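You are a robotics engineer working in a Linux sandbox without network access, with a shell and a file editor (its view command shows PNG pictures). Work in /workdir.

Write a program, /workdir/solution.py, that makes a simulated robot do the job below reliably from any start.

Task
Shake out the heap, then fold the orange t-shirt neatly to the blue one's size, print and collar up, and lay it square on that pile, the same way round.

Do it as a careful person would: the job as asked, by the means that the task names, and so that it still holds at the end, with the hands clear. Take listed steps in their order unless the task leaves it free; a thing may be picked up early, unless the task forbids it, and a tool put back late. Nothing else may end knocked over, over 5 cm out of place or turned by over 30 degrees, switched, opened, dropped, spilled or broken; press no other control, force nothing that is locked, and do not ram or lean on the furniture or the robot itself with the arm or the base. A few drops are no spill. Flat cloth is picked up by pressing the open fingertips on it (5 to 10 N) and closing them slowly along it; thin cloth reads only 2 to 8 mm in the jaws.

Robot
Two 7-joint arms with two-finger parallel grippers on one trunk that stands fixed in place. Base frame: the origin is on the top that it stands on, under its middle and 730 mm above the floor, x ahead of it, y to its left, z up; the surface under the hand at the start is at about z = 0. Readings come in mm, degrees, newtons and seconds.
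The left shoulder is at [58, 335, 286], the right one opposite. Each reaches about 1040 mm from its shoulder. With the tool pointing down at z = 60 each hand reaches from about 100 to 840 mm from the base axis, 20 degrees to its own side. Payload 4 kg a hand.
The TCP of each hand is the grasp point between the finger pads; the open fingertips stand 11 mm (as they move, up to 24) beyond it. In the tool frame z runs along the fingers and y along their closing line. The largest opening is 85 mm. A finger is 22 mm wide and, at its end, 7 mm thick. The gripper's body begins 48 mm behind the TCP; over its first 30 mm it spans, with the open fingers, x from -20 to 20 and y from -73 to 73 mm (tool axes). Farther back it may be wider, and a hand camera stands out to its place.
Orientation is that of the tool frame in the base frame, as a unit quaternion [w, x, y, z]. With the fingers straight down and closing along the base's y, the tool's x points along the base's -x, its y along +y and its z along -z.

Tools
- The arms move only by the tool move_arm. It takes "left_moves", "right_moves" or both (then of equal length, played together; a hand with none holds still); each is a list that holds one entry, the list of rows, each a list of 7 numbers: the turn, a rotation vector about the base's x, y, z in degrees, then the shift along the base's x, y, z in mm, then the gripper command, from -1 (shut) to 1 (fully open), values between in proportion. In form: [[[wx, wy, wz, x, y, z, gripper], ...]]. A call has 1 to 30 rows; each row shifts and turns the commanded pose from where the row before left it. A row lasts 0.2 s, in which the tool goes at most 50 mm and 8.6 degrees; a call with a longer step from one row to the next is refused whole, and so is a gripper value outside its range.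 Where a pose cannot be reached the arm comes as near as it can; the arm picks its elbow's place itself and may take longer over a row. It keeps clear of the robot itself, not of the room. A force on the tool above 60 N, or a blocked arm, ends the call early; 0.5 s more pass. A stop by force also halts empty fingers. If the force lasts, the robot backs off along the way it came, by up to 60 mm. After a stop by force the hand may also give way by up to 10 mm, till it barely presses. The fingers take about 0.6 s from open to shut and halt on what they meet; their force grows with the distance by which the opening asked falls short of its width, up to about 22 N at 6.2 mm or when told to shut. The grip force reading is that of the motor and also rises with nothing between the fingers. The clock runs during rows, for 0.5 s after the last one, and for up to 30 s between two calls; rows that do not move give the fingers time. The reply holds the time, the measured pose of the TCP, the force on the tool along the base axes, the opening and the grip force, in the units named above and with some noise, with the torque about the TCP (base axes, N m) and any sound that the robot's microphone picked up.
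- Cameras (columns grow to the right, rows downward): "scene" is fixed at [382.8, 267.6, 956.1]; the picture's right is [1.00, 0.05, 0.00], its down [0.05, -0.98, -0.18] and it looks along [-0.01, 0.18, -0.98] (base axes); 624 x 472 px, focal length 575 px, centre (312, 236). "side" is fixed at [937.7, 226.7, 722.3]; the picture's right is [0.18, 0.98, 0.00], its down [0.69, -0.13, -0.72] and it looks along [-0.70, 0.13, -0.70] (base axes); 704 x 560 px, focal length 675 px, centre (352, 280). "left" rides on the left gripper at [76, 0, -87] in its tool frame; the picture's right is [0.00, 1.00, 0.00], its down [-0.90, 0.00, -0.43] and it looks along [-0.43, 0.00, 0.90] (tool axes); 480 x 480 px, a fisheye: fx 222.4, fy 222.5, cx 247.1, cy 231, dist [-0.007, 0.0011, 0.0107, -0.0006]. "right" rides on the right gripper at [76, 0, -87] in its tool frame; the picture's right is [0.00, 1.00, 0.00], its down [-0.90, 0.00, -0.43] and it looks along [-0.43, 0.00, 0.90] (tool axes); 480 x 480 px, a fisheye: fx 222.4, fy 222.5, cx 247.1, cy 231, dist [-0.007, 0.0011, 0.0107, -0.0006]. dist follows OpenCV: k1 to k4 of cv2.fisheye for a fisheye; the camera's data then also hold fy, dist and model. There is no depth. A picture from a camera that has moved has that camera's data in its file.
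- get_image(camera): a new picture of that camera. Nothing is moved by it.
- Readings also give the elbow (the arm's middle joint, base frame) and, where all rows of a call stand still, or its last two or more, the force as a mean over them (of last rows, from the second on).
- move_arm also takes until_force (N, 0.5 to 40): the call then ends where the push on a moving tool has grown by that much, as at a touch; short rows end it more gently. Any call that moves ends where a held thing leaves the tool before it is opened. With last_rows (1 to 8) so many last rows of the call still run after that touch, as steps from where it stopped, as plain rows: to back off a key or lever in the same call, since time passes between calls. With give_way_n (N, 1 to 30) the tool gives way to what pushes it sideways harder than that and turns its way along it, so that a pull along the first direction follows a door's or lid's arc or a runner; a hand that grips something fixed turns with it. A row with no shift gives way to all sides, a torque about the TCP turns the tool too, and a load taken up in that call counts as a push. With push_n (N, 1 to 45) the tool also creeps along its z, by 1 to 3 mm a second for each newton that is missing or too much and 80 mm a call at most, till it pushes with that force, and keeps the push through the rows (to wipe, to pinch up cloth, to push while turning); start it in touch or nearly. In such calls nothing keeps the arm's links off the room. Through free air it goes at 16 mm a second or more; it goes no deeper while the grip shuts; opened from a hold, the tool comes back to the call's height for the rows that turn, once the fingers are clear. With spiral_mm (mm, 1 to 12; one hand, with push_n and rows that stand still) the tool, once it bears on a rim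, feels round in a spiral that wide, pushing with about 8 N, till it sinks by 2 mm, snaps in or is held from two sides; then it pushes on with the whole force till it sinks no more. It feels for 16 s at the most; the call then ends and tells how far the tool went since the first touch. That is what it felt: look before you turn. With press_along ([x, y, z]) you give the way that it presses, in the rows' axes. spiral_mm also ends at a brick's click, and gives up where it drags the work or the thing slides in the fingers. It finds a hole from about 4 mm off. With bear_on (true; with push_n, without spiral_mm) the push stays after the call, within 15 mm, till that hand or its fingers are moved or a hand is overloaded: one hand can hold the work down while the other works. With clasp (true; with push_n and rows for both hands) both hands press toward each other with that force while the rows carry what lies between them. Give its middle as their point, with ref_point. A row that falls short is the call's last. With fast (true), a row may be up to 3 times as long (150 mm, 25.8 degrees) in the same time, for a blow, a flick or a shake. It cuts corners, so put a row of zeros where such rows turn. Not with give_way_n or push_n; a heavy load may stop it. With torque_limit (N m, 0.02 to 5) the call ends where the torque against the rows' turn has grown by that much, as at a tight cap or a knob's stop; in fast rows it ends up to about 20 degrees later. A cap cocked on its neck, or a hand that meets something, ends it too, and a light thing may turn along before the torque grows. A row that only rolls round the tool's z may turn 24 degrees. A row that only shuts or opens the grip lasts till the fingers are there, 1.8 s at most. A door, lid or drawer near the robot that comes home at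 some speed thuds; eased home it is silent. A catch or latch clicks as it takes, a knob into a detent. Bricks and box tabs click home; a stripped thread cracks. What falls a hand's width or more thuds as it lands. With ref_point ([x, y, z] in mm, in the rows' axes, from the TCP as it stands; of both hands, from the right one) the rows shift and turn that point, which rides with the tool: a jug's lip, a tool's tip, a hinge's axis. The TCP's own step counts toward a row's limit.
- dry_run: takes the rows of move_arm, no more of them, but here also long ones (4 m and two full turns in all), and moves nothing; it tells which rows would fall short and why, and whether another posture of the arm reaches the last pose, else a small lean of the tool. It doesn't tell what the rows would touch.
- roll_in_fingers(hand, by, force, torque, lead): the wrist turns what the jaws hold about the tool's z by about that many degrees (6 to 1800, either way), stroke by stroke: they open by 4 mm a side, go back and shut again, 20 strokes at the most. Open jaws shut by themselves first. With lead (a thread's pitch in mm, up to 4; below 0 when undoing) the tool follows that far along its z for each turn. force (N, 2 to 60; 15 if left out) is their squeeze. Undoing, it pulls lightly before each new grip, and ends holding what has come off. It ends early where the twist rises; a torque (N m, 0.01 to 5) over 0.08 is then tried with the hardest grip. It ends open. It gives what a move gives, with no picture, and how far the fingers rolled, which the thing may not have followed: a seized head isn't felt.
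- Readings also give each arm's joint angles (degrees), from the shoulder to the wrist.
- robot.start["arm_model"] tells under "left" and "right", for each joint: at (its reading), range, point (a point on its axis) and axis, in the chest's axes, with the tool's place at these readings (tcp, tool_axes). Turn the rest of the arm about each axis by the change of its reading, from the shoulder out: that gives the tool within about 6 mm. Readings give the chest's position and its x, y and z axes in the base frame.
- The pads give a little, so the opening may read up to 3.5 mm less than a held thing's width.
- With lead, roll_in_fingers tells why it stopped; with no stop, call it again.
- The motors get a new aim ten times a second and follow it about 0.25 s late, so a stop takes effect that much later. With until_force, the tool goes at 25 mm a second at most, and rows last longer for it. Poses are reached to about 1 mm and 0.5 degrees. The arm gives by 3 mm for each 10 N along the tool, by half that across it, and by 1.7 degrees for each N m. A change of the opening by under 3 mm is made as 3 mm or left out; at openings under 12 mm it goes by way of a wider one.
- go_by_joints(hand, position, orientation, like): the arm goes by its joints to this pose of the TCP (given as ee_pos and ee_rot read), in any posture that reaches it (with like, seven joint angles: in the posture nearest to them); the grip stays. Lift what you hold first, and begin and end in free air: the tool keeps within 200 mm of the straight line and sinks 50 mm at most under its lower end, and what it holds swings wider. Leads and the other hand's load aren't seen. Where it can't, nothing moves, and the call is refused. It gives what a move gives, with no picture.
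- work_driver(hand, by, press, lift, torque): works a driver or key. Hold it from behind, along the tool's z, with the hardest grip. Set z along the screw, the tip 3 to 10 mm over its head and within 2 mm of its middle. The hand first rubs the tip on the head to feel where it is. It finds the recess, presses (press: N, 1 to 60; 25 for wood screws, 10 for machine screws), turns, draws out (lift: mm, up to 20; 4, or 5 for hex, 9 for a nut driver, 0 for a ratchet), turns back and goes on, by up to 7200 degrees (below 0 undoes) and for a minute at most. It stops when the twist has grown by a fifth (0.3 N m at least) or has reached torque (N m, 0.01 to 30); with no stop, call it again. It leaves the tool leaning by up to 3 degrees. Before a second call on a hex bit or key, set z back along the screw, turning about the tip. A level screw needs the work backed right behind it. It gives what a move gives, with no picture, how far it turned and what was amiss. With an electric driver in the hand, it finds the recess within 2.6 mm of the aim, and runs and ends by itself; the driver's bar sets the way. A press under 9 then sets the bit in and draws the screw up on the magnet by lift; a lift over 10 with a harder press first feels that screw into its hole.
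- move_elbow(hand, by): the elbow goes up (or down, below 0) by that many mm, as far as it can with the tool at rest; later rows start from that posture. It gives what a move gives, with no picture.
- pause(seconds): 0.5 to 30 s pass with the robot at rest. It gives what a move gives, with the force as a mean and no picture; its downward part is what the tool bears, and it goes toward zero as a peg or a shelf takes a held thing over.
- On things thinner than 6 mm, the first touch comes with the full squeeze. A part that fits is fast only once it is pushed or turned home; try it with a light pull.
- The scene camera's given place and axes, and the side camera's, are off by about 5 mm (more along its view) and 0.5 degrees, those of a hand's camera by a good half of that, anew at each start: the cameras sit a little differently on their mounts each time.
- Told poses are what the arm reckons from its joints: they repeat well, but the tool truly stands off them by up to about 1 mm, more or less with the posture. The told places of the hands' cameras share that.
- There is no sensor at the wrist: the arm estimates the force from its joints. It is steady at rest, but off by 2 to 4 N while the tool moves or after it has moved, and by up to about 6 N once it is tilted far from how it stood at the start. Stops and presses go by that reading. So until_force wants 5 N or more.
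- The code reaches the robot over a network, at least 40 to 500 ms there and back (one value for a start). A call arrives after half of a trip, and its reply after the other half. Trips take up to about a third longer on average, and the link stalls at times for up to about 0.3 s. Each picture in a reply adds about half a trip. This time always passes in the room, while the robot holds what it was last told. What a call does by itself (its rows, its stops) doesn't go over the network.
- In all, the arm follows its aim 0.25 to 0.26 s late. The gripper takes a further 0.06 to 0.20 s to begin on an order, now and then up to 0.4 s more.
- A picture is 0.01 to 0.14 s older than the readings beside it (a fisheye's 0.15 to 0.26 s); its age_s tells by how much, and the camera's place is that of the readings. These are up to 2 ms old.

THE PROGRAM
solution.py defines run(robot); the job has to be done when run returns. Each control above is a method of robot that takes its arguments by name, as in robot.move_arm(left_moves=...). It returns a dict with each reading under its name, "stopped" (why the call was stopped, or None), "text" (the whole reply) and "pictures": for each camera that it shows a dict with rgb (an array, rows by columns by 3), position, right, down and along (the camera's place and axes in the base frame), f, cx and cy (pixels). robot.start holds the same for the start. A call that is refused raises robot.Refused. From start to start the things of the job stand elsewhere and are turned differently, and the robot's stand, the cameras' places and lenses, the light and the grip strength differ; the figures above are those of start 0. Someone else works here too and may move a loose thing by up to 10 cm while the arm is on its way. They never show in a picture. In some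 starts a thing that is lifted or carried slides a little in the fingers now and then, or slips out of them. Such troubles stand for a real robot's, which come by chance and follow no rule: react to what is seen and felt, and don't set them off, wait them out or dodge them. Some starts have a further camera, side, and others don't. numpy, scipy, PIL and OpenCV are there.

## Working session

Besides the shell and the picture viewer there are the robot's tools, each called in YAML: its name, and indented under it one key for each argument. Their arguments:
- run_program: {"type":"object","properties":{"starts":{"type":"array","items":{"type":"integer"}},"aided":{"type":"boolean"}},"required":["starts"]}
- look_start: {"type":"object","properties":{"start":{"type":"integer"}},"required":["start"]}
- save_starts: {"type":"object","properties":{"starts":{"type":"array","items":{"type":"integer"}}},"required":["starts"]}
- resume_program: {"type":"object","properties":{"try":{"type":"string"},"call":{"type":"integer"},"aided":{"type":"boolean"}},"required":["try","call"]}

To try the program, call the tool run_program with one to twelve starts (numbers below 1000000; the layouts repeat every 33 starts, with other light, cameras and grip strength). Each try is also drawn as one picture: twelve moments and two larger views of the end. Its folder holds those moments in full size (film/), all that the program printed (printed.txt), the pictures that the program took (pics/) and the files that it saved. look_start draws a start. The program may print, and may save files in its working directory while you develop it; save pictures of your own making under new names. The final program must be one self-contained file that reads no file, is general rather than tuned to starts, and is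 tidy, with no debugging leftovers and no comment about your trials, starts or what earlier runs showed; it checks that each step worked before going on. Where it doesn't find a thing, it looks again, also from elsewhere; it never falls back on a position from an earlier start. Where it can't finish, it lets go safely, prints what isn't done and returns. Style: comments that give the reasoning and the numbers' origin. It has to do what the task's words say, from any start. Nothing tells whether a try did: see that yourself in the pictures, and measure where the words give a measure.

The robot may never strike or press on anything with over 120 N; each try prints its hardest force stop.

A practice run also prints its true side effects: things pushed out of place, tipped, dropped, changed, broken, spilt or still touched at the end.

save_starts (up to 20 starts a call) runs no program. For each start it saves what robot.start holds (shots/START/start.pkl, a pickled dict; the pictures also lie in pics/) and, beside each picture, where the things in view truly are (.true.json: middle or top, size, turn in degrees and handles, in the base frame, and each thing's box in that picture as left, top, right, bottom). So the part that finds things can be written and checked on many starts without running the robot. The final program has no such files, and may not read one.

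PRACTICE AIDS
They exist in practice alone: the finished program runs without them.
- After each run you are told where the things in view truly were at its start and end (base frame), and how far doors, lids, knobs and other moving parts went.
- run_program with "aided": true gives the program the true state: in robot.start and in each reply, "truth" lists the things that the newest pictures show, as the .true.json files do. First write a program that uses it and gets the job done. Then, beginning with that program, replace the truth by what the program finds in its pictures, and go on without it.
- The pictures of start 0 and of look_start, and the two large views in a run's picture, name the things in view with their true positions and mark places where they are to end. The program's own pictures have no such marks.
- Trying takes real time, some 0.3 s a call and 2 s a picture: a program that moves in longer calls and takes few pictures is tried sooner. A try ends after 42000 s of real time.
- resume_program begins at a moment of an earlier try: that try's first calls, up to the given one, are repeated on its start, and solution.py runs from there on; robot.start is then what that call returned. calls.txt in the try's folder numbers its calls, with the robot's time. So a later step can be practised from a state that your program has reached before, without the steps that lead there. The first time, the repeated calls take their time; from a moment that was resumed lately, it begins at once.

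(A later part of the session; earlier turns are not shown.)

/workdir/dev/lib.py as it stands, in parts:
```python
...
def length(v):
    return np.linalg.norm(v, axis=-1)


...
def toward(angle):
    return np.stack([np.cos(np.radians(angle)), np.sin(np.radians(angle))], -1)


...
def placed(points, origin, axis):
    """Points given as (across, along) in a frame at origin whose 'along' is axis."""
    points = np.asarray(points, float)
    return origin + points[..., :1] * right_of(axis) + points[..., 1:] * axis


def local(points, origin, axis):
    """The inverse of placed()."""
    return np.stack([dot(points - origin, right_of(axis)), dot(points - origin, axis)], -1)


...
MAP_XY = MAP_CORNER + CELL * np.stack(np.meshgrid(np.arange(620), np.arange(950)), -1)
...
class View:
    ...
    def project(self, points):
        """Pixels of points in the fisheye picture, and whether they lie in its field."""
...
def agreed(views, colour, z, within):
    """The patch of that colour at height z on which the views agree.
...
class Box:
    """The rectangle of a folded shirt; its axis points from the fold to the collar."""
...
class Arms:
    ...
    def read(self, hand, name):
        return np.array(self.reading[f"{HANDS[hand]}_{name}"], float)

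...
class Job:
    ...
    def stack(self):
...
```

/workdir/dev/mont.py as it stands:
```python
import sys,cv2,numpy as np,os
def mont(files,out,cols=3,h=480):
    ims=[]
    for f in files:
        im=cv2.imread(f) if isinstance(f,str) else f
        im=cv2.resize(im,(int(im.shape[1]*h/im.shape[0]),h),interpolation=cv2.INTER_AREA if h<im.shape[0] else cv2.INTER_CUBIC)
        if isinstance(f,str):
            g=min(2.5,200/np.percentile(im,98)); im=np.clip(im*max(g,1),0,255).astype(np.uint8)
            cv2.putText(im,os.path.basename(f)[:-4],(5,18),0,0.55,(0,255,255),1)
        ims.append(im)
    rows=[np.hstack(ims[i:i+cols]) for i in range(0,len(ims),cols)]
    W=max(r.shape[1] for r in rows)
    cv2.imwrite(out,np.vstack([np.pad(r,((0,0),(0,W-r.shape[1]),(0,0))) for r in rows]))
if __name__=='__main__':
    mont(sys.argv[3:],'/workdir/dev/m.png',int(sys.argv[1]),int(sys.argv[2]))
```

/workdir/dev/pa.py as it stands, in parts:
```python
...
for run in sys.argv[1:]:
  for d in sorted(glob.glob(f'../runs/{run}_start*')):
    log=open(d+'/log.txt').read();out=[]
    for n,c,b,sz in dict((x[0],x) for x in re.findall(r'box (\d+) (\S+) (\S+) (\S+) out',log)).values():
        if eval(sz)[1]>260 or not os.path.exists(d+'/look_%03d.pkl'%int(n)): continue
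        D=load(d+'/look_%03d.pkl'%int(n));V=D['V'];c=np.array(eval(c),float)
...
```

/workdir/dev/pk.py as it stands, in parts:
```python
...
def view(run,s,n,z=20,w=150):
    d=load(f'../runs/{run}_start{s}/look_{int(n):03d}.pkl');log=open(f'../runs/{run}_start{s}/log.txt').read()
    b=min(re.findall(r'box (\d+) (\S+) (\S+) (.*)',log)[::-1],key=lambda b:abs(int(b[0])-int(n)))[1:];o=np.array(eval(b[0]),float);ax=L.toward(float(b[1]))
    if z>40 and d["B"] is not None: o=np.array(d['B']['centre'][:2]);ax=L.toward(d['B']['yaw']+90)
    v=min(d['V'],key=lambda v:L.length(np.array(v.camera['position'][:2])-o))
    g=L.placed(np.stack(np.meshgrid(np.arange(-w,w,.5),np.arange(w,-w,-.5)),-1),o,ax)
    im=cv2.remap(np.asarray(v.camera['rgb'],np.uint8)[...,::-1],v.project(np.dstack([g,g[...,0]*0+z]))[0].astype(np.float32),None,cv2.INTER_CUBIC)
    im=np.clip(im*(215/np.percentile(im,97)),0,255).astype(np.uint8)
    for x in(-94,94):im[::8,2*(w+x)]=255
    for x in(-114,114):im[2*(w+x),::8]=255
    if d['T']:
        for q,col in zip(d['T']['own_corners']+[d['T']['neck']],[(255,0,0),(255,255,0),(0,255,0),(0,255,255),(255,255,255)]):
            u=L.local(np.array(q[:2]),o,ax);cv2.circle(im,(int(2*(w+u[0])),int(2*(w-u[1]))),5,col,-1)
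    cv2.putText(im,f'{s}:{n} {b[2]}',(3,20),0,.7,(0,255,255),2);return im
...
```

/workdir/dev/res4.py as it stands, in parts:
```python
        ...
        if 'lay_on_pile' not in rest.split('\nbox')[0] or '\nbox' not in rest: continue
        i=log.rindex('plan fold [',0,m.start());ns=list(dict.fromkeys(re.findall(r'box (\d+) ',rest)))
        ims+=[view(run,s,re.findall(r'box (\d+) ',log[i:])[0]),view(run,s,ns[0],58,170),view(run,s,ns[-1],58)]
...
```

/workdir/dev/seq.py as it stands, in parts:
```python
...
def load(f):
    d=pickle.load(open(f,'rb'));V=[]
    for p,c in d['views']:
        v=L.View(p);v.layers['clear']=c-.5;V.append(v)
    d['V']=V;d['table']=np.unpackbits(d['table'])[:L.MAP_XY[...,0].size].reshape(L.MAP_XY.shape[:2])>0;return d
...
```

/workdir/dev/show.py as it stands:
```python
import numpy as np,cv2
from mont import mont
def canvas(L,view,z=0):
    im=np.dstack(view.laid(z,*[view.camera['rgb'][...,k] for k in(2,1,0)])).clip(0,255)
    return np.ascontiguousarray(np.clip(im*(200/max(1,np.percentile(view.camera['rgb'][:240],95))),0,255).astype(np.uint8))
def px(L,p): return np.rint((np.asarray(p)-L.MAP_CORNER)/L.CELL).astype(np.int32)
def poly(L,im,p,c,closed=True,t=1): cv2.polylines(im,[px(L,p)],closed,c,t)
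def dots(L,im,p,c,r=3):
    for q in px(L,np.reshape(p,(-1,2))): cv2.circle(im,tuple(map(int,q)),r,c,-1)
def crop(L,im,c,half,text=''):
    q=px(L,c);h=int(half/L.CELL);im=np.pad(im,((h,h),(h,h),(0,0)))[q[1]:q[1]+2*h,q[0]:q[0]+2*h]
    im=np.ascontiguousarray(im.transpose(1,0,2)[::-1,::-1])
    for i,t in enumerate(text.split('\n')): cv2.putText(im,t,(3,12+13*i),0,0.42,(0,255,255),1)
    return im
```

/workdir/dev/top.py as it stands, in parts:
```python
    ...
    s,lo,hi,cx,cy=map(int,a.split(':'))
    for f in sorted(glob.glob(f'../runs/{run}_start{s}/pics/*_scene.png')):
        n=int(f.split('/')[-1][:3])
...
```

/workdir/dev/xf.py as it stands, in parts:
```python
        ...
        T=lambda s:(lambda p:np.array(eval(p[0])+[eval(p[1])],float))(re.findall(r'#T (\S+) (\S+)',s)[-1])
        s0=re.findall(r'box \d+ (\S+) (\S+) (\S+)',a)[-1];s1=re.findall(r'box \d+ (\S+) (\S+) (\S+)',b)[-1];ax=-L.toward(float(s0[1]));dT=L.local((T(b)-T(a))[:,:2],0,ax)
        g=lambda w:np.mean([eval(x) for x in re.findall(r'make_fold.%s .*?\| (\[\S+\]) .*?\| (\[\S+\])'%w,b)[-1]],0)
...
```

View /workdir/dev/m.png

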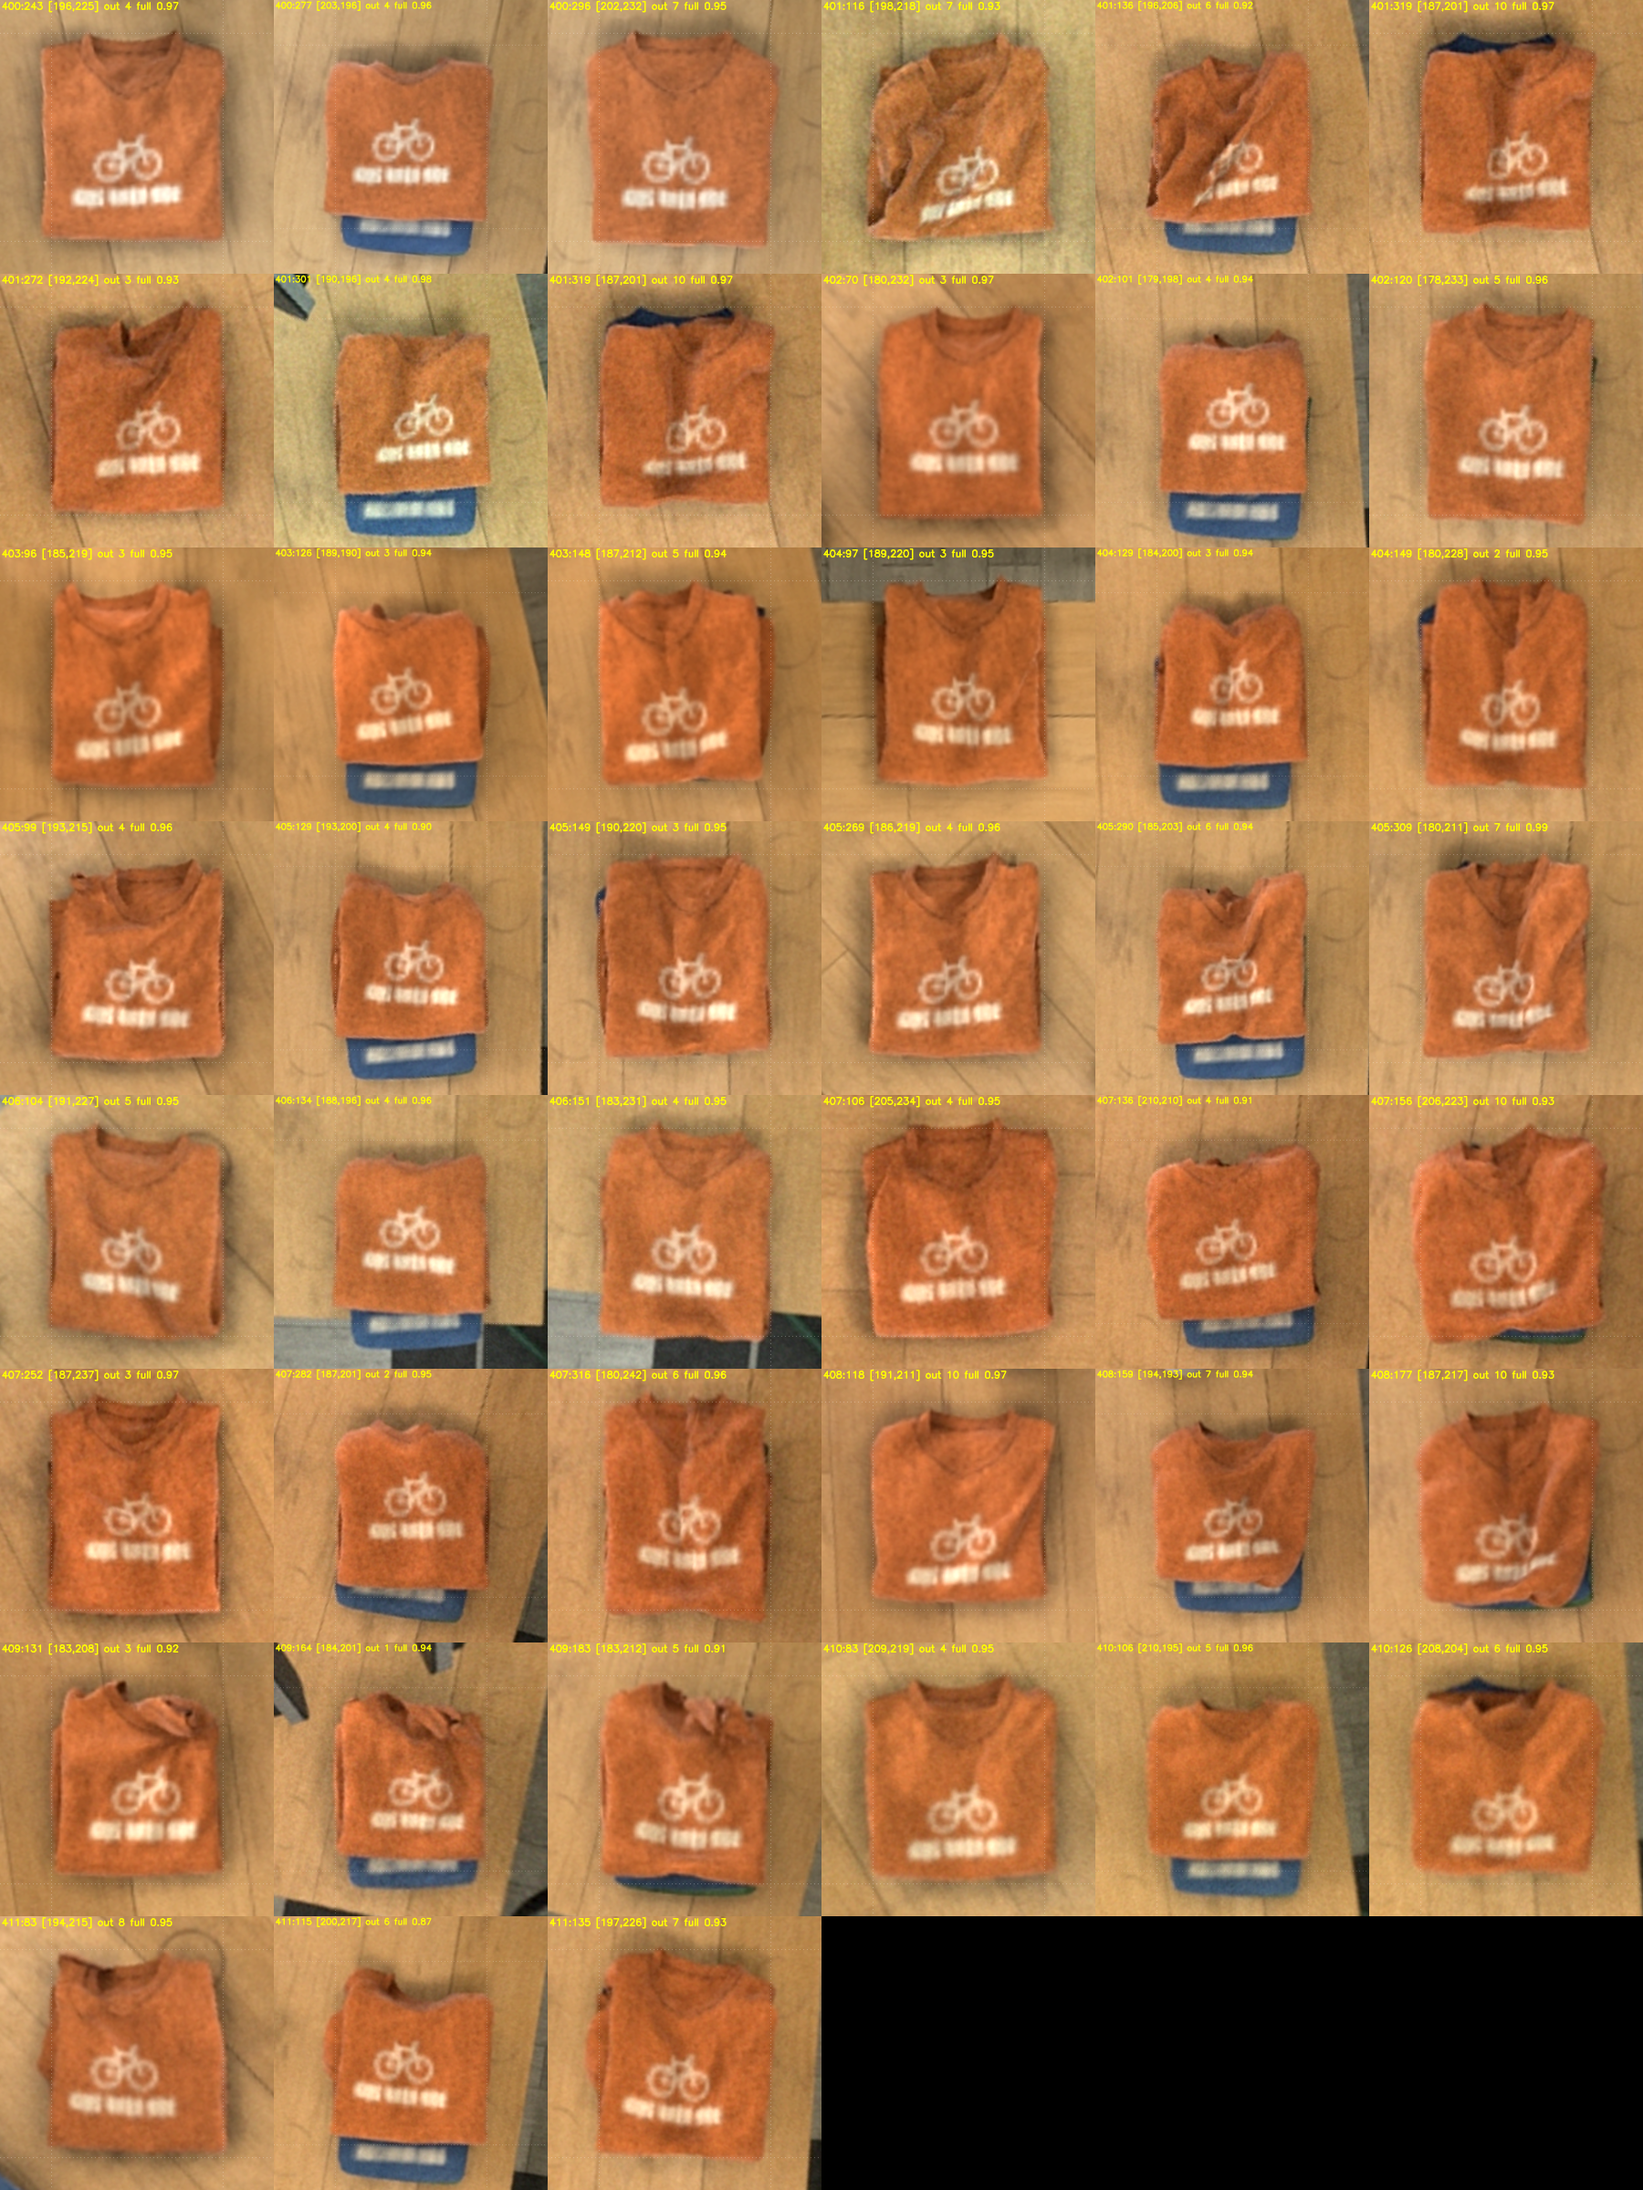

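```bash
cd /workdir/dev; ls ../runs/020_start404/film; python3 -c "
from PIL import Image
print(Image.open('../runs/020_start404/film.png').size)"; ls ../runs/020_start404/pics | tail -30; cat tw.py; cat seq.py; cat lg.sh
```

```text
00_0s.png
01_33s.png
02_55s.png
03_83s.png
04_110s.png
05_129s.png
06_181s.png
07_219s.png
08_265s.png
09_328s.png
10_356s.png
11_376s.png
(1280, 1000)
151_scene.json
151_scene.png
153_side.json
153_side.png
154_scene.json
154_scene.png
158_left.json
158_left.png
159_right.json
159_right.png
167_side.json
167_side.png
168_scene.json
168_scene.png
170_side.json
170_side.png
171_scene.json
171_scene.png
173_side.json
173_side.png
174_scene.json
174_scene.png
176_left.json
176_left.png
177_right.json
177_right.png
179_left.json
179_left.png
180_right.json
180_right.png
import numpy as np,json,pickle,lib as L,mock,sys
from multiprocessing import Pool
def one(n):
    m=mock.Mock(n,False);a=L.Arms(m);a.aim=L.PARKED.copy()
    pile=L.Box(L.filled(L.placed(np.array([(-1,-1),(1,-1),(1,1),(-1,1)])*(94,114),*m.B)),m.B[1])
    board=-L.depth_inside(L.filled(m.board));a.obstacles=[(board-6,141),(board+95,291),(-L.depth_inside(pile.mask)-8,36)]
    out=[]
    size=np.array([189,229.])
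    P=np.array([L.stack_plans(np.array([350.,0]),np.array([-1.,0]),size,pile,l) for l in L.LANDINGS])[...,6:,:]
    P2=np.array([L.stack_plans(np.array([350.,0]),np.array([1.,0]),size,pile,l) for l in L.LANDINGS])
    full=np.array([L.stack_plans(np.array([380.,0]),np.array([-1.,0]),size,pile,l) for l in L.LANDINGS])
    c=a.rated(full)[1];k=np.unravel_index((c+L.LANDING_COSTS[:,None]+L.STACK_LEANS[:,2]/8).argmin(),c.shape)
    over=L.LANDINGS[k[0]][1]
    laid=L.Box(L.filled(L.placed(np.array([(-1,-1),(1,-1),(1,1),(-1,1)])*(94,114)+(0,over),*m.B)),m.B[1]);home=pile.point(0,-.5)
    one=a.rated(L.alone(L.tow_track(laid,home,pile.axis)))[1].min()
    two=a.rated(np.concatenate([L.either_way(*(L.tow_track(laid,home,pile.axis,s*65,lean-s*L.SPLAY) for s in(1,-1))) for lean in L.COMMON_LEANS]))[1].min()
    return f'{n} pile {m.B[0]} {L.bearing(m.B[1]):.0f} landing {k[0]} fwd {L.STACK_LEANS[k[1],2]} strains {np.rint(c.min(1)).astype(int)} tow {one:.0f} two {two:.0f}'
print(*Pool(2).map(one,range(33)),sep='\n')
import sys,pickle,glob,numpy as np,lib as L
from show import *
def load(f):
    d=pickle.load(open(f,'rb'));V=[]
    for p,c in d['views']:
        v=L.View(p);v.layers['clear']=c-.5;V.append(v)
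    d['V']=V;d['table']=np.unpackbits(d['table'])[:L.MAP_XY[...,0].size].reshape(L.MAP_XY.shape[:2])>0;return d
def tile(f,half=320,z=5,k=0):
    d=load(f);T=d['T'];im=canvas(L,d['V'][k],z)
    if T:
        for p,c in zip(T['own_corners']+[T['neck']],[(255,0,0),(255,255,0),(0,255,0),(0,255,255),(255,255,255)]):dots(L,im,p[:2],c,3 if half>250 else 1)
        c=T['centre'][:2]
    else:
        m=L.agreed(d['V'],'orange',5,d['table']);c=L.MAP_XY[m].mean(0) if m.any() else L.MIDDLE
    return crop(L,im,c,half,f.split('start')[1].replace('/look_',':')[:-4]+' t%d'%d['t']+(' %.2f'%T['lies_open'] if T else '')),T
if __name__=='__main__':
    run,cols,h=sys.argv[1],int(sys.argv[2]),int(sys.argv[3]);ims=[]
    for s in sys.argv[4:]:
        row=[];last=None
        for f in sorted(glob.glob(f'../runs/{run}_start{s}/look_*.pkl'))[2:]:
            im,T=tile(f);q=np.array(T['own_corners']) if T else np.random.rand(1)*1e5
            if last is not None and np.abs(q-last).max()>12:row.append(im)
            last=q
        ims+=row+[im*0]*(-len(row)%cols)
    mont(ims,'m.png',cols,h)
# lg.sh run start from to
awk -v a=$3 -v b=$4 '/^[0-9]+ /{n=$1} n>=a&&n<=b' /workdir/runs/$1_start$2/log.txt | grep -v "${5:-#}\|stops so far\|^plan look\|^pile" | sed 's/ real [0-9]*//; s/ cpu.*//; s/the force on the tool//' | cut -c1-170
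```

View /workdir/runs/020_start404/film.png

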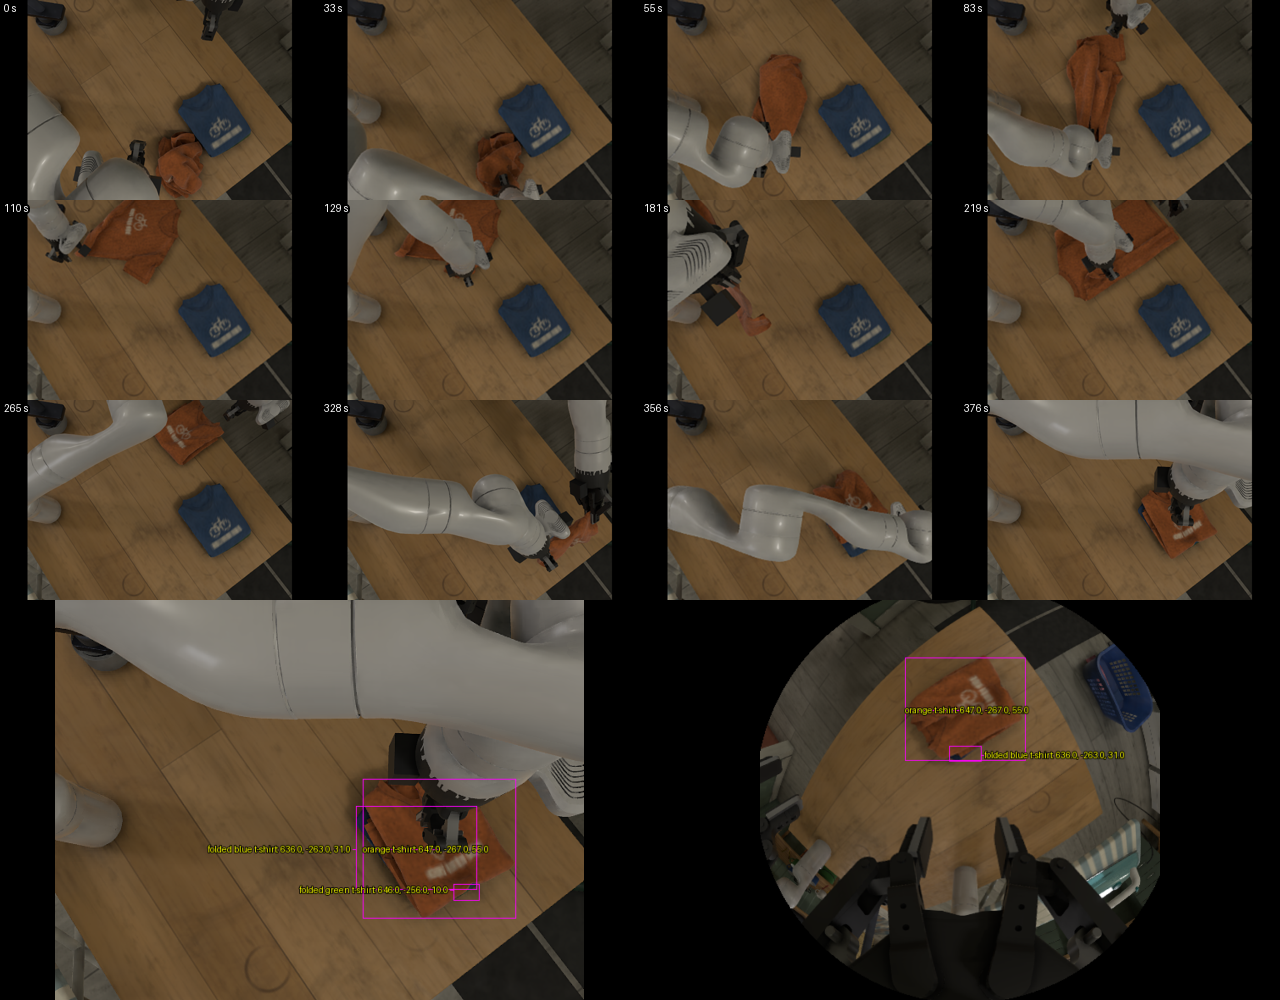

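```bash
cd /workdir/dev; export OMP_NUM_THREADS=1; cat > sd.py <<'E'
# sd.py run cols h k(last k pictures) cam starts... : crops of fixed-camera pictures round the last box
import sys,glob,re,json,cv2,numpy as np
from show import mont
def crop(f,c,half=170):
    j=json.load(open(f[:-4]+'.json'));im=cv2.imread(f);r=np.array(c)-j['position'];x,y,z=(r@j[a] for a in('right','down','along'))
    u,v,s=j['cx']+j['f']*x/z,j['cy']+j['f']*y/z,j['f']*half/z
    M=np.array([[s/250,0,u-s],[0,s/250,v-s]]);o=cv2.warpAffine(im,M,(500,500),flags=cv2.INTER_CUBIC|cv2.WARP_INVERSE_MAP)
    o=np.clip(o*(215/max(np.percentile(o,97),1)),0,255).astype(np.uint8);cv2.putText(o,f.split('start')[1].replace('/pics/',' ')[:-4],(3,22),0,.8,(0,255,255),2);return o
if __name__=='__main__':
  run,cols,h,k,cam=sys.argv[1],*map(int,sys.argv[2:5]),sys.argv[5];ims=[]
  for s in sys.argv[6:] or [d.split('start')[1] for d in sorted(glob.glob(f'../runs/{run}_start*'))]:
    d=f'../runs/{run}_start{s}';c=eval(re.findall(r'box \d+ (\S+)',open(d+'/log.txt').read())[-1])+[55]
    fs=sorted(glob.glob(d+f'/pics/*_{cam}.png')) or sorted(glob.glob(d+'/pics/*_scene.png'))
    ims+=[crop(f,c) for f in fs[-k:]]
  mont(ims,'m.png',cols,h)
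E
python3 sd.py 020 4 420 1 side
```

```text
(no output)
```

View /workdir/dev/m.png

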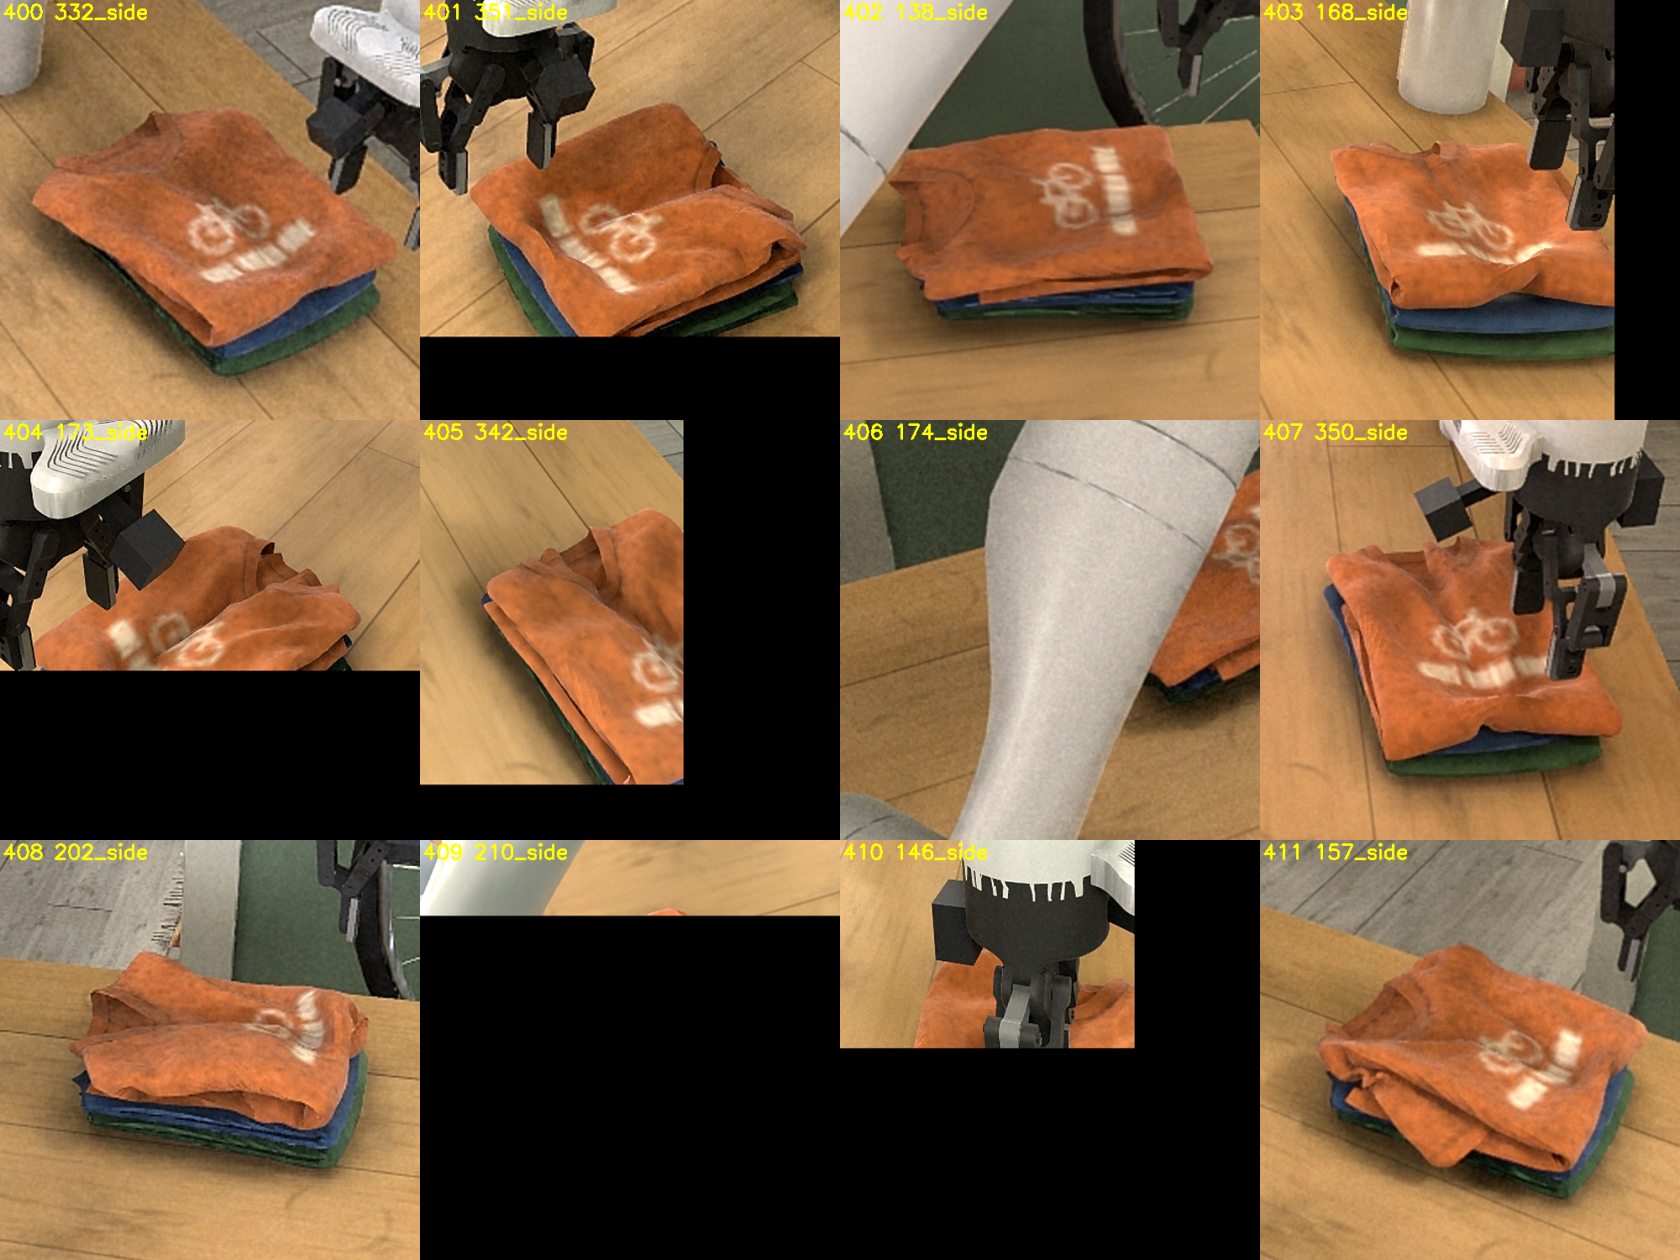

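```bash
cd /workdir/dev; cat > tz.py <<'E'
import sys,glob,re
for run in sys.argv[1:]:
  for d in sorted(glob.glob(f'../runs/{run}_start*')):
    log=open(d+'/log.txt').read();out=[];z=None
    for l in log.split('\n'):
        m=re.search(r"#T.*'top_z': ([\d.]+)",l)
        if m:z=float(m.group(1))
        if l.startswith('box'):
            sz=eval(l.split()[4]);o='%s:%s z%d'%(l.split()[1],'strip' if sz[1]>300 else '%dx%d'%tuple(sz),z)
            if not out or out[-1].split()[-1]!=o.split()[-1]:out.append(o)
    print(d[-3:],' | '.join(out))
E
python3 tz.py 016 019; ls ../runs | cut -c1-3 | uniq -c | tr '\n' ' '; grep -l -i "def smooth\|def pat\|def stroke\|def iron" ../runs/*/solution.py | cut -c9-11 | uniq
```

```text
      1 003       4 004      12 005      12 006      12 007      12 008      12 009      12 010      12 011      12 012      12 013      12 014      12 015      12 016       1 017       1 018      12 019      12 020 004
005Traceback (most recent call last):
  File "/workdir/dev/tz.py", line 9, in <module>
    sz=eval(l.split()[4]);o='%s:%s z%d'%(l.split()[1],'strip' if sz[1]>300 else '%dx%d'%tuple(sz),z)
                            ~~~~~~~~~~~^~~~~~~~~~~~~~~~~~~~~~~~~~~~~~~~~~~~~~~~~~~~~~~~~~~~~~~~~~~~~
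TypeError: %d format: a real number is required, not NoneType
```

```bash
cd /workdir/dev; sed -i 's/out=\[\];z=None/out=[];z=0/' tz.py; python3 tz.py 016 019 | cut -c1-260; grep -n -A22 "def smooth\|def pat\b\|def stroke\|def iron" ../runs/005_start*/solution.py | head -50 | cut -c30-220
```

```text
331 2:180x218 z0 | 9:177x216 z112 | 30:179x215 z33 | 43:179x214 z34 | 55:178x213 z32 | 76:178x215 z29 | 90:178x215 z32 | 103:180x217 z25 | 111:179x214 z33 | 120:179x215 z38 | 139:177x215 z68 | 149:184x234 z38 | 173:186x214 z91 | 217:179x215 z29 | 229:179x215 z
334 2:180x219 z0 | 8:180x221 z112 | 29:180x216 z34 | 48:178x215 z44 | 56:183x215 z45 | 70:183x215 z47 | 78:183x216 z46 | 84:184x216 z47 | 94:177x216 z37 | 103:182x225 z36 | 126:187x215 z85 | 171:180x217 z36
340 2:181x215 z0 | 6:179x215 z112 | 40:180x228 z44 | 52:179x227 z26 | 64:181x226 z28 | 102:strip z44 | 113:181x224 z38 | 122:179x226 z36 | 143:208x200 z87 | 156:180x226 z92 | 187:180x228 z40 | 201:180x227 z44 | 214:180x227 z49 | 226:182x226 z25 | 261:180x227 z
342 2:181x218 z0 | 9:179x213 z112 | 30:179x212 z52 | 44:179x213 z23 | 56:182x214 z31 | 65:180x217 z29 | 85:180x212 z35 | 97:179x213 z31 | 110:181x214 z29 | 118:181x210 z32 | 126:182x211 z30 | 134:182x210 z42 | 142:182x214 z37 | 159:178x214 z43 | 169:188x216 z4
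343 2:175x218 z0 | 9:179x217 z112 | 30:181x217 z30 | 43:181x216 z38 | 55:182x216 z30 | 63:181x217 z34 | 72:182x217 z37 | 87:181x216 z36 | 97:200x231 z38 | 107:202x228 z36 | 140:210x217 z84 | 187:180x217 z35
344 2:185x214 z0 | 5:172x215 z112 | 27:174x216 z27 | 40:174x217 z23 | 53:177x210 z37 | 65:179x212 z33 | 77:179x214 z36 | 86:178x213 z38 | 93:180x212 z35 | 101:179x212 z42 | 112:172x216 z40 | 141:201x206 z86 | 155:175x211 z84 | 163:175x213 z40 | 185:182x212 z30
345 6:178x215 z112 | 53:177x219 z36 | 59:177x219 z38 | 68:177x219 z37 | 88:182x214 z45 | 99:175x215 z40 | 120:204x210 z83 | 133:178x215 z86 | 141:176x217 z60 | 151:176x216 z55 | 175:178x219 z32 | 252:178x220 z40 | 261:178x219 z39 | 267:178x219 z37 | 276:178x21
349 5:180x223 z112 | 39:179x222 z48 | 52:180x222 z35 | 70:180x222 z36 | 84:180x223 z29 | 112:strip z38 | 123:180x216 z36 | 134:182x222 z34 | 159:184x219 z83 | 172:180x224 z81 | 189:177x223 z42 | 203:180x223 z35 | 217:180x223 z46 | 243:182x223 z39 | 255:179x222
353 2:175x216 z0 | 8:176x216 z112 | 43:177x223 z31 | 84:strip z42 | 94:174x217 z43 | 103:185x228 z42 | 124:188x209 z85 | 231:strip z35 | 237:strip z33 | 248:176x219 z42 | 257:183x228 z35 | 279:187x206 z94
354 2:179x213 z0 | 6:180x217 z112 | 93:strip z36 | 103:178x228 z47 | 113:180x227 z46 | 133:183x200 z87 | 286:strip z33 | 293:strip z32 | 303:188x234 z39 | 336:190x200 z90
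357 2:180x224 z0 | 8:183x218 z112 | 70:180x227 z44 | 93:181x224 z21 | 110:178x229 z38 | 118:179x228 z35 | 130:178x217 z38 | 139:188x236 z34 | 160:188x219 z89 | 205:180x227 z37 | 218:180x227 z36 | 230:179x228 z27 | 243:178x225 z28 | 281:strip z40 | 293:177x227 
358 8:178x217 z112 | 27:180x216 z28 | 40:180x216 z50 | 51:182x214 z28 | 59:186x213 z39 | 65:181x214 z38 | 80:179x214 z43 | 86:strip z42 | 120:181x216 z23 | 141:181x217 z33 | 162:182x214 z29 | 172:183x213 z36 | 194:181x214 z42 | 208:181x214 z40 | 225:195x223 z4
366 2:170x210 z0 | 9:178x217 z112 | 29:179x215 z27 | 42:181x216 z34 | 54:181x215 z27 | 65:170x216 z32 | 74:181x213 z34 | 82:182x215 z42 | 102:190x227 z40 | 123:196x194 z78 | 138:193x223 z77 | 154:193x226 z82
369 5:176x219 z112 | 29:176x217 z38 | 42:176x217 z32 | 80:strip z38 | 90:179x213 z41 | 122:186x200 z81 | 137:185x230 z80
372 2:184x206 z0 | 6:172x214 z112 | 17:174x216 z45 | 39:177x216 z37 | 52:178x213 z35 | 65:177x214 z31 | 76:178x216 z26 | 84:176x216 z35 | 93:176x215 z37 | 104:174x213 z42
373 2:178x208 z0 | 5:178x214 z112 | 38:181x227 z36 | 76:strip z37 | 87:182x226 z36 | 96:177x223 z33 | 116:186x197 z78 | 132:183x231 z79
374 2:177x218 z0 | 9:178x217 z112 | 29:177x233 z23 | 43:176x232 z35 | 54:177x233 z32 | 65:179x233 z20 | 73:178x230 z29 | 81:179x231 z31 | 100:177x225 z38 | 109:177x236 z34 | 129:204x199 z81
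379 2:184x210 z0 | 6:181x220 z112 | 27:179x219 z37 | 40:181x214 z26 | 51:181x214 z25 | 59:181x219 z53 | 68:181x219 z52 | 79:180x220 z45 | 102:211x193 z96 | 136:183x221 z89 | 144:179x219 z44
380 2:175x209 z0 | 9:177x213 z112 | 31:174x220 z29 | 42:173x220 z31 | 50:174x219 z37 | 58:173x219 z41 | 67:173x219 z40 | 77:176x213 z35 | 109:184x199 z73 | 123:183x227 z79
381 2:175x211 z0 | 5:174x214 z112 | 28:181x211 z23 | 41:179x210 z32 | 53:178x212 z29 | 64:178x216 z32 | 72:181x211 z33 | 81:181x210 z47 | 103:174x209 z61 | 112:175x210 z56 | 143:222x204 z81 | 176:176x211 z96
383 2:178x205 z0 | 5:174x215 z112 | 31:183x216 z29 | 70:183x215 z27 | 79:182x215 z28 | 87:185x214 z38 | 106:179x213 z54 | 116:173x220 z52 | 138:200x210 z97 | 152:200x232 z99 | 167:198x238 z102
384 2:185x215 z0 | 7:175x214 z112 | 30:179x215 z37 | 43:179x215 z28 | 55:179x215 z29 | 66:176x212 z24 | 76:180x215 z32 | 84:178x216 z41 | 96:176x213 z38 | 118:199x193 z76 | 134:199x224 z78 | 151:196x222 z82
388 2:180x213 z0 | 8:186x213 z112 | 27:184x218 z44 | 39:177x216 z28 | 60:183x218 z47 | 66:180x220 z44 | 75:183x221 z45 | 87:183x218 z44 | 98:184x224 z47 | 121:188x212 z84 | 137:187x228 z87 | 156:188x227 z88
390 2:177x219 z0 | 8:181x215 z112 | 27:176x217 z27 | 39:176x220 z35 | 51:176x221 z33 | 62:175x218 z25 | 69:176x217 z26 | 79:174x216 z34 | 91:174x217 z32 | 104:176x218 z39 | 112:176x217 z49 | 120:176x218 z46 | 131:175x218 z42 | 140:177x220 z39 | 161:198x199 z75
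```

```bash
cd /workdir/dev; export OMP_NUM_THREADS=1; cat > fs.py <<'E'
# fs.py run cols h starts... : each folding, from the flat shirt to the first look at the packet, in the shirt's frame
import sys,re,os
from seq import *
def view(d,n,o,ax,w,z,tag):
    D=load(d+'/look_%03d.pkl'%n);v=min(D['V'],key=lambda v:L.length(np.array(v.camera['position'][:2])-o))
    g=L.placed(np.stack(np.meshgrid(np.linspace(-w,w,500),np.linspace(w,-w,500)),-1),o,ax)
    im=cv2.remap(np.asarray(v.camera['rgb'],np.uint8)[...,::-1],v.project(np.dstack([g,g[...,0]*0+z]))[0].astype(np.float32),None,cv2.INTER_CUBIC)
    im=np.clip(im*(215/np.percentile(im,97)),0,255).astype(np.uint8);cv2.putText(im,tag,(3,22),0,.8,(0,255,255),2);return im
if __name__=='__main__':
  run,cols,h=sys.argv[1],int(sys.argv[2]),int(sys.argv[3]);ims=[]
  for s in sys.argv[4:]:
    d=f'../runs/{run}_start{s}';log=open(d+'/log.txt').read();looks=sorted(int(f[-7:-4]) for f in glob.glob(d+'/look_*.pkl'))
    for m in re.finditer(r'cloth (\d+) overlap \S+ flat True up False (\S+) (\S+).*\n(?:(?!cloth).*\n)*?(?:room|plan fold_side)',log):
        n0=int(m.group(1));ax=L.toward(float(m.group(3)));rest=log[m.start():].split('SETBACK the s')[0].split('SETBACK a ')[0];k=rest.find('plan fold [')
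        if k<0: last=int(re.findall(r'\n(\d+) ',rest)[-1])
        else: last=int(re.search(r'box (\d+)',rest[k:]).group(1))
        row=[]
        for n in [n for n in looks if n0<=n<=last]:
            D=load(d+'/look_%03d.pkl'%n);M=L.agreed(D['V'],'orange',8,D['table']);o=L.MAP_XY[M].mean(0)
            steps=re.findall(r'plan (fold_side|fold|make_room) (\S+)',log[:log.index('\n%d '%n)])
            if n>n0: ax=L.Box(M,ax).axis if np.ptp(L.local(L.MAP_XY[M],o,ax)[:,0])<260 else ax
            row.append(view(d,n,o,ax,150 if n==last and k>=0 else 270,8,f'{s}:{n} '+(' '.join(steps[-1]) if n>n0 else '')))
        ims+=row+[row[0]*0]*(-len(row)%cols)
  mont(ims,'m.png',cols,h)
E
python3 fs.py 020 6 310 401 409 411 408
```

```text
Traceback (most recent call last):
  File "/workdir/dev/fs.py", line 20, in <module>
    steps=re.findall(r'plan (fold_side|fold|make_room) (\S+)',log[:log.index('\n%d '%n)])
                                                                   ~~~~~~~~~^^^^^^^^^^^
ValueError: substring not found
```

View /workdir/dev/m.png

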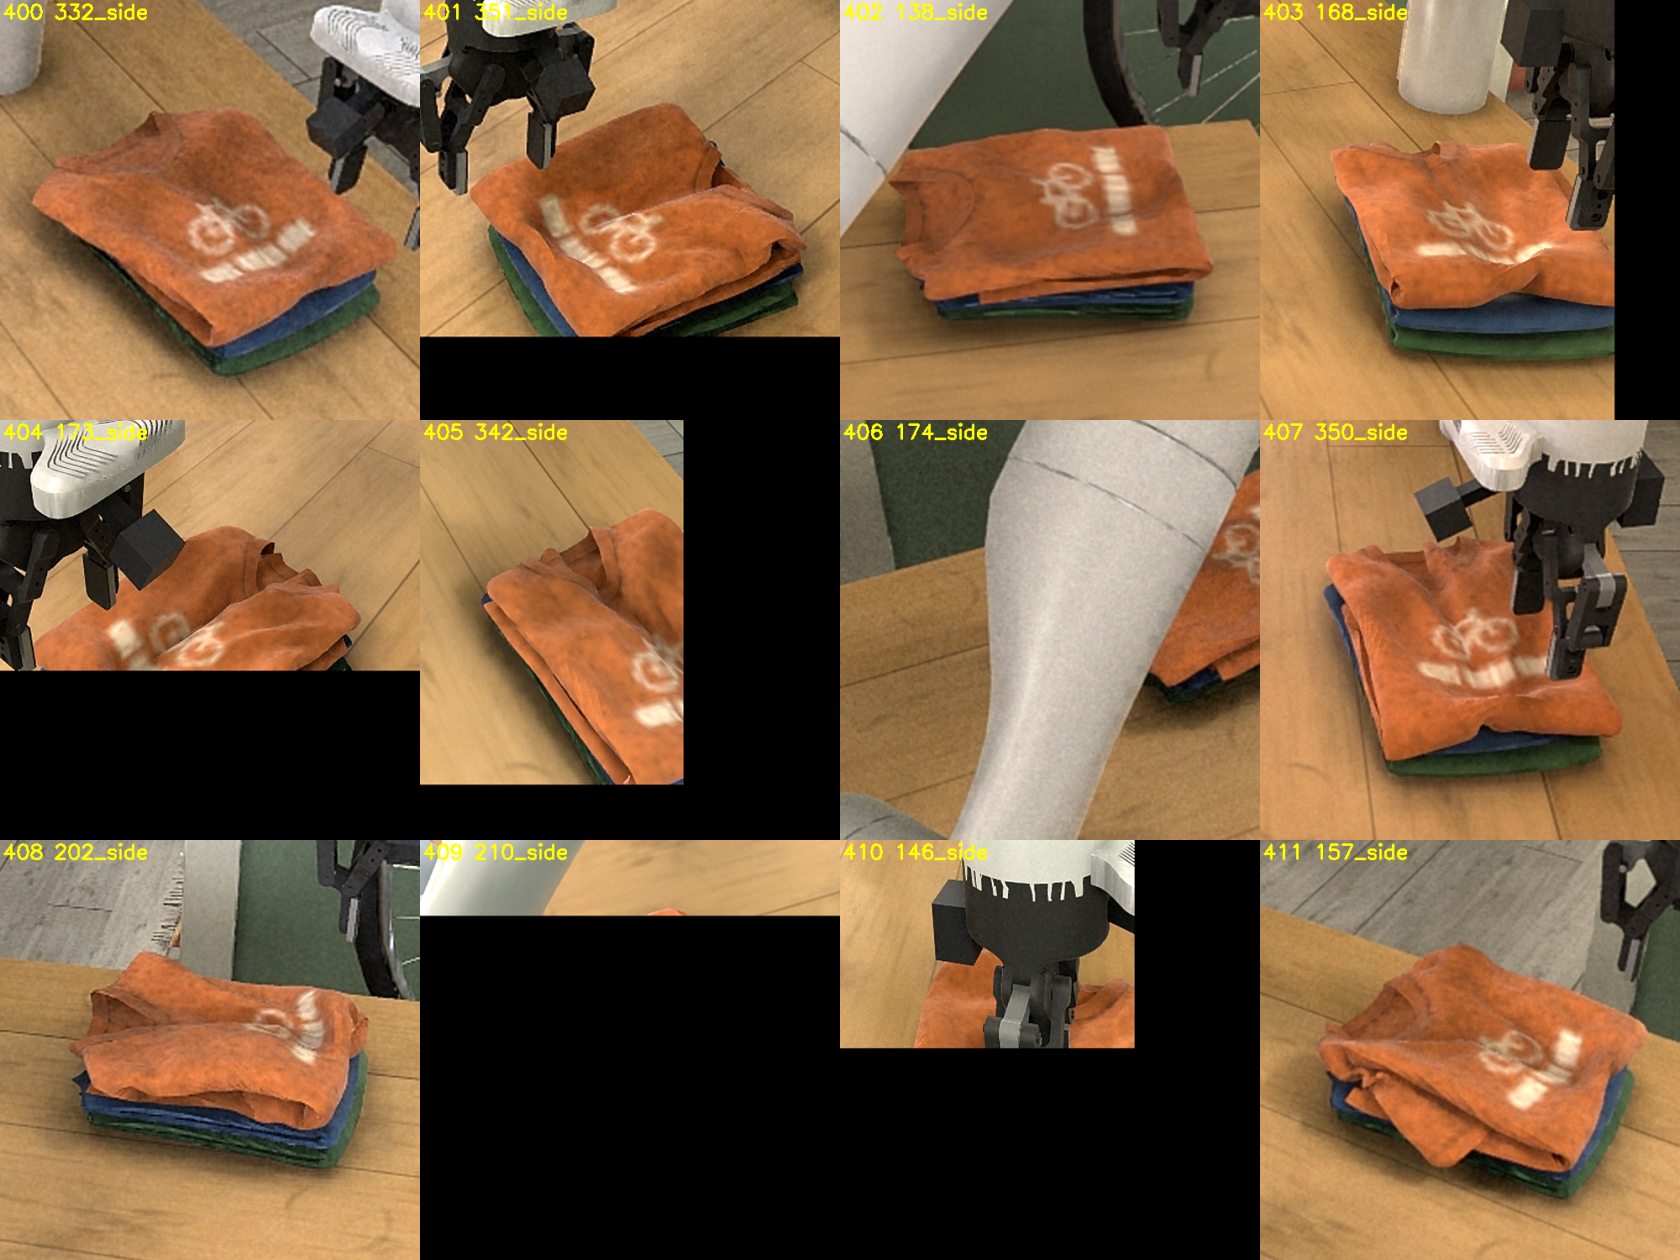

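```bash
cd /workdir/dev; export OMP_NUM_THREADS=1; python3 - <<'E'
s=open('fs.py').read()
s=s.replace("log[:log.index('\\n%d '%n)]","log[:[m.end() for m in re.finditer(r'\\n(\\d+) ',log) if int(m.group(1))<=n][-1]]")
open('fs.py','w').write(s)
E
rm -f m.png; python3 fs.py 020 6 310 401 409 411 408
```

```text
(no output)
```

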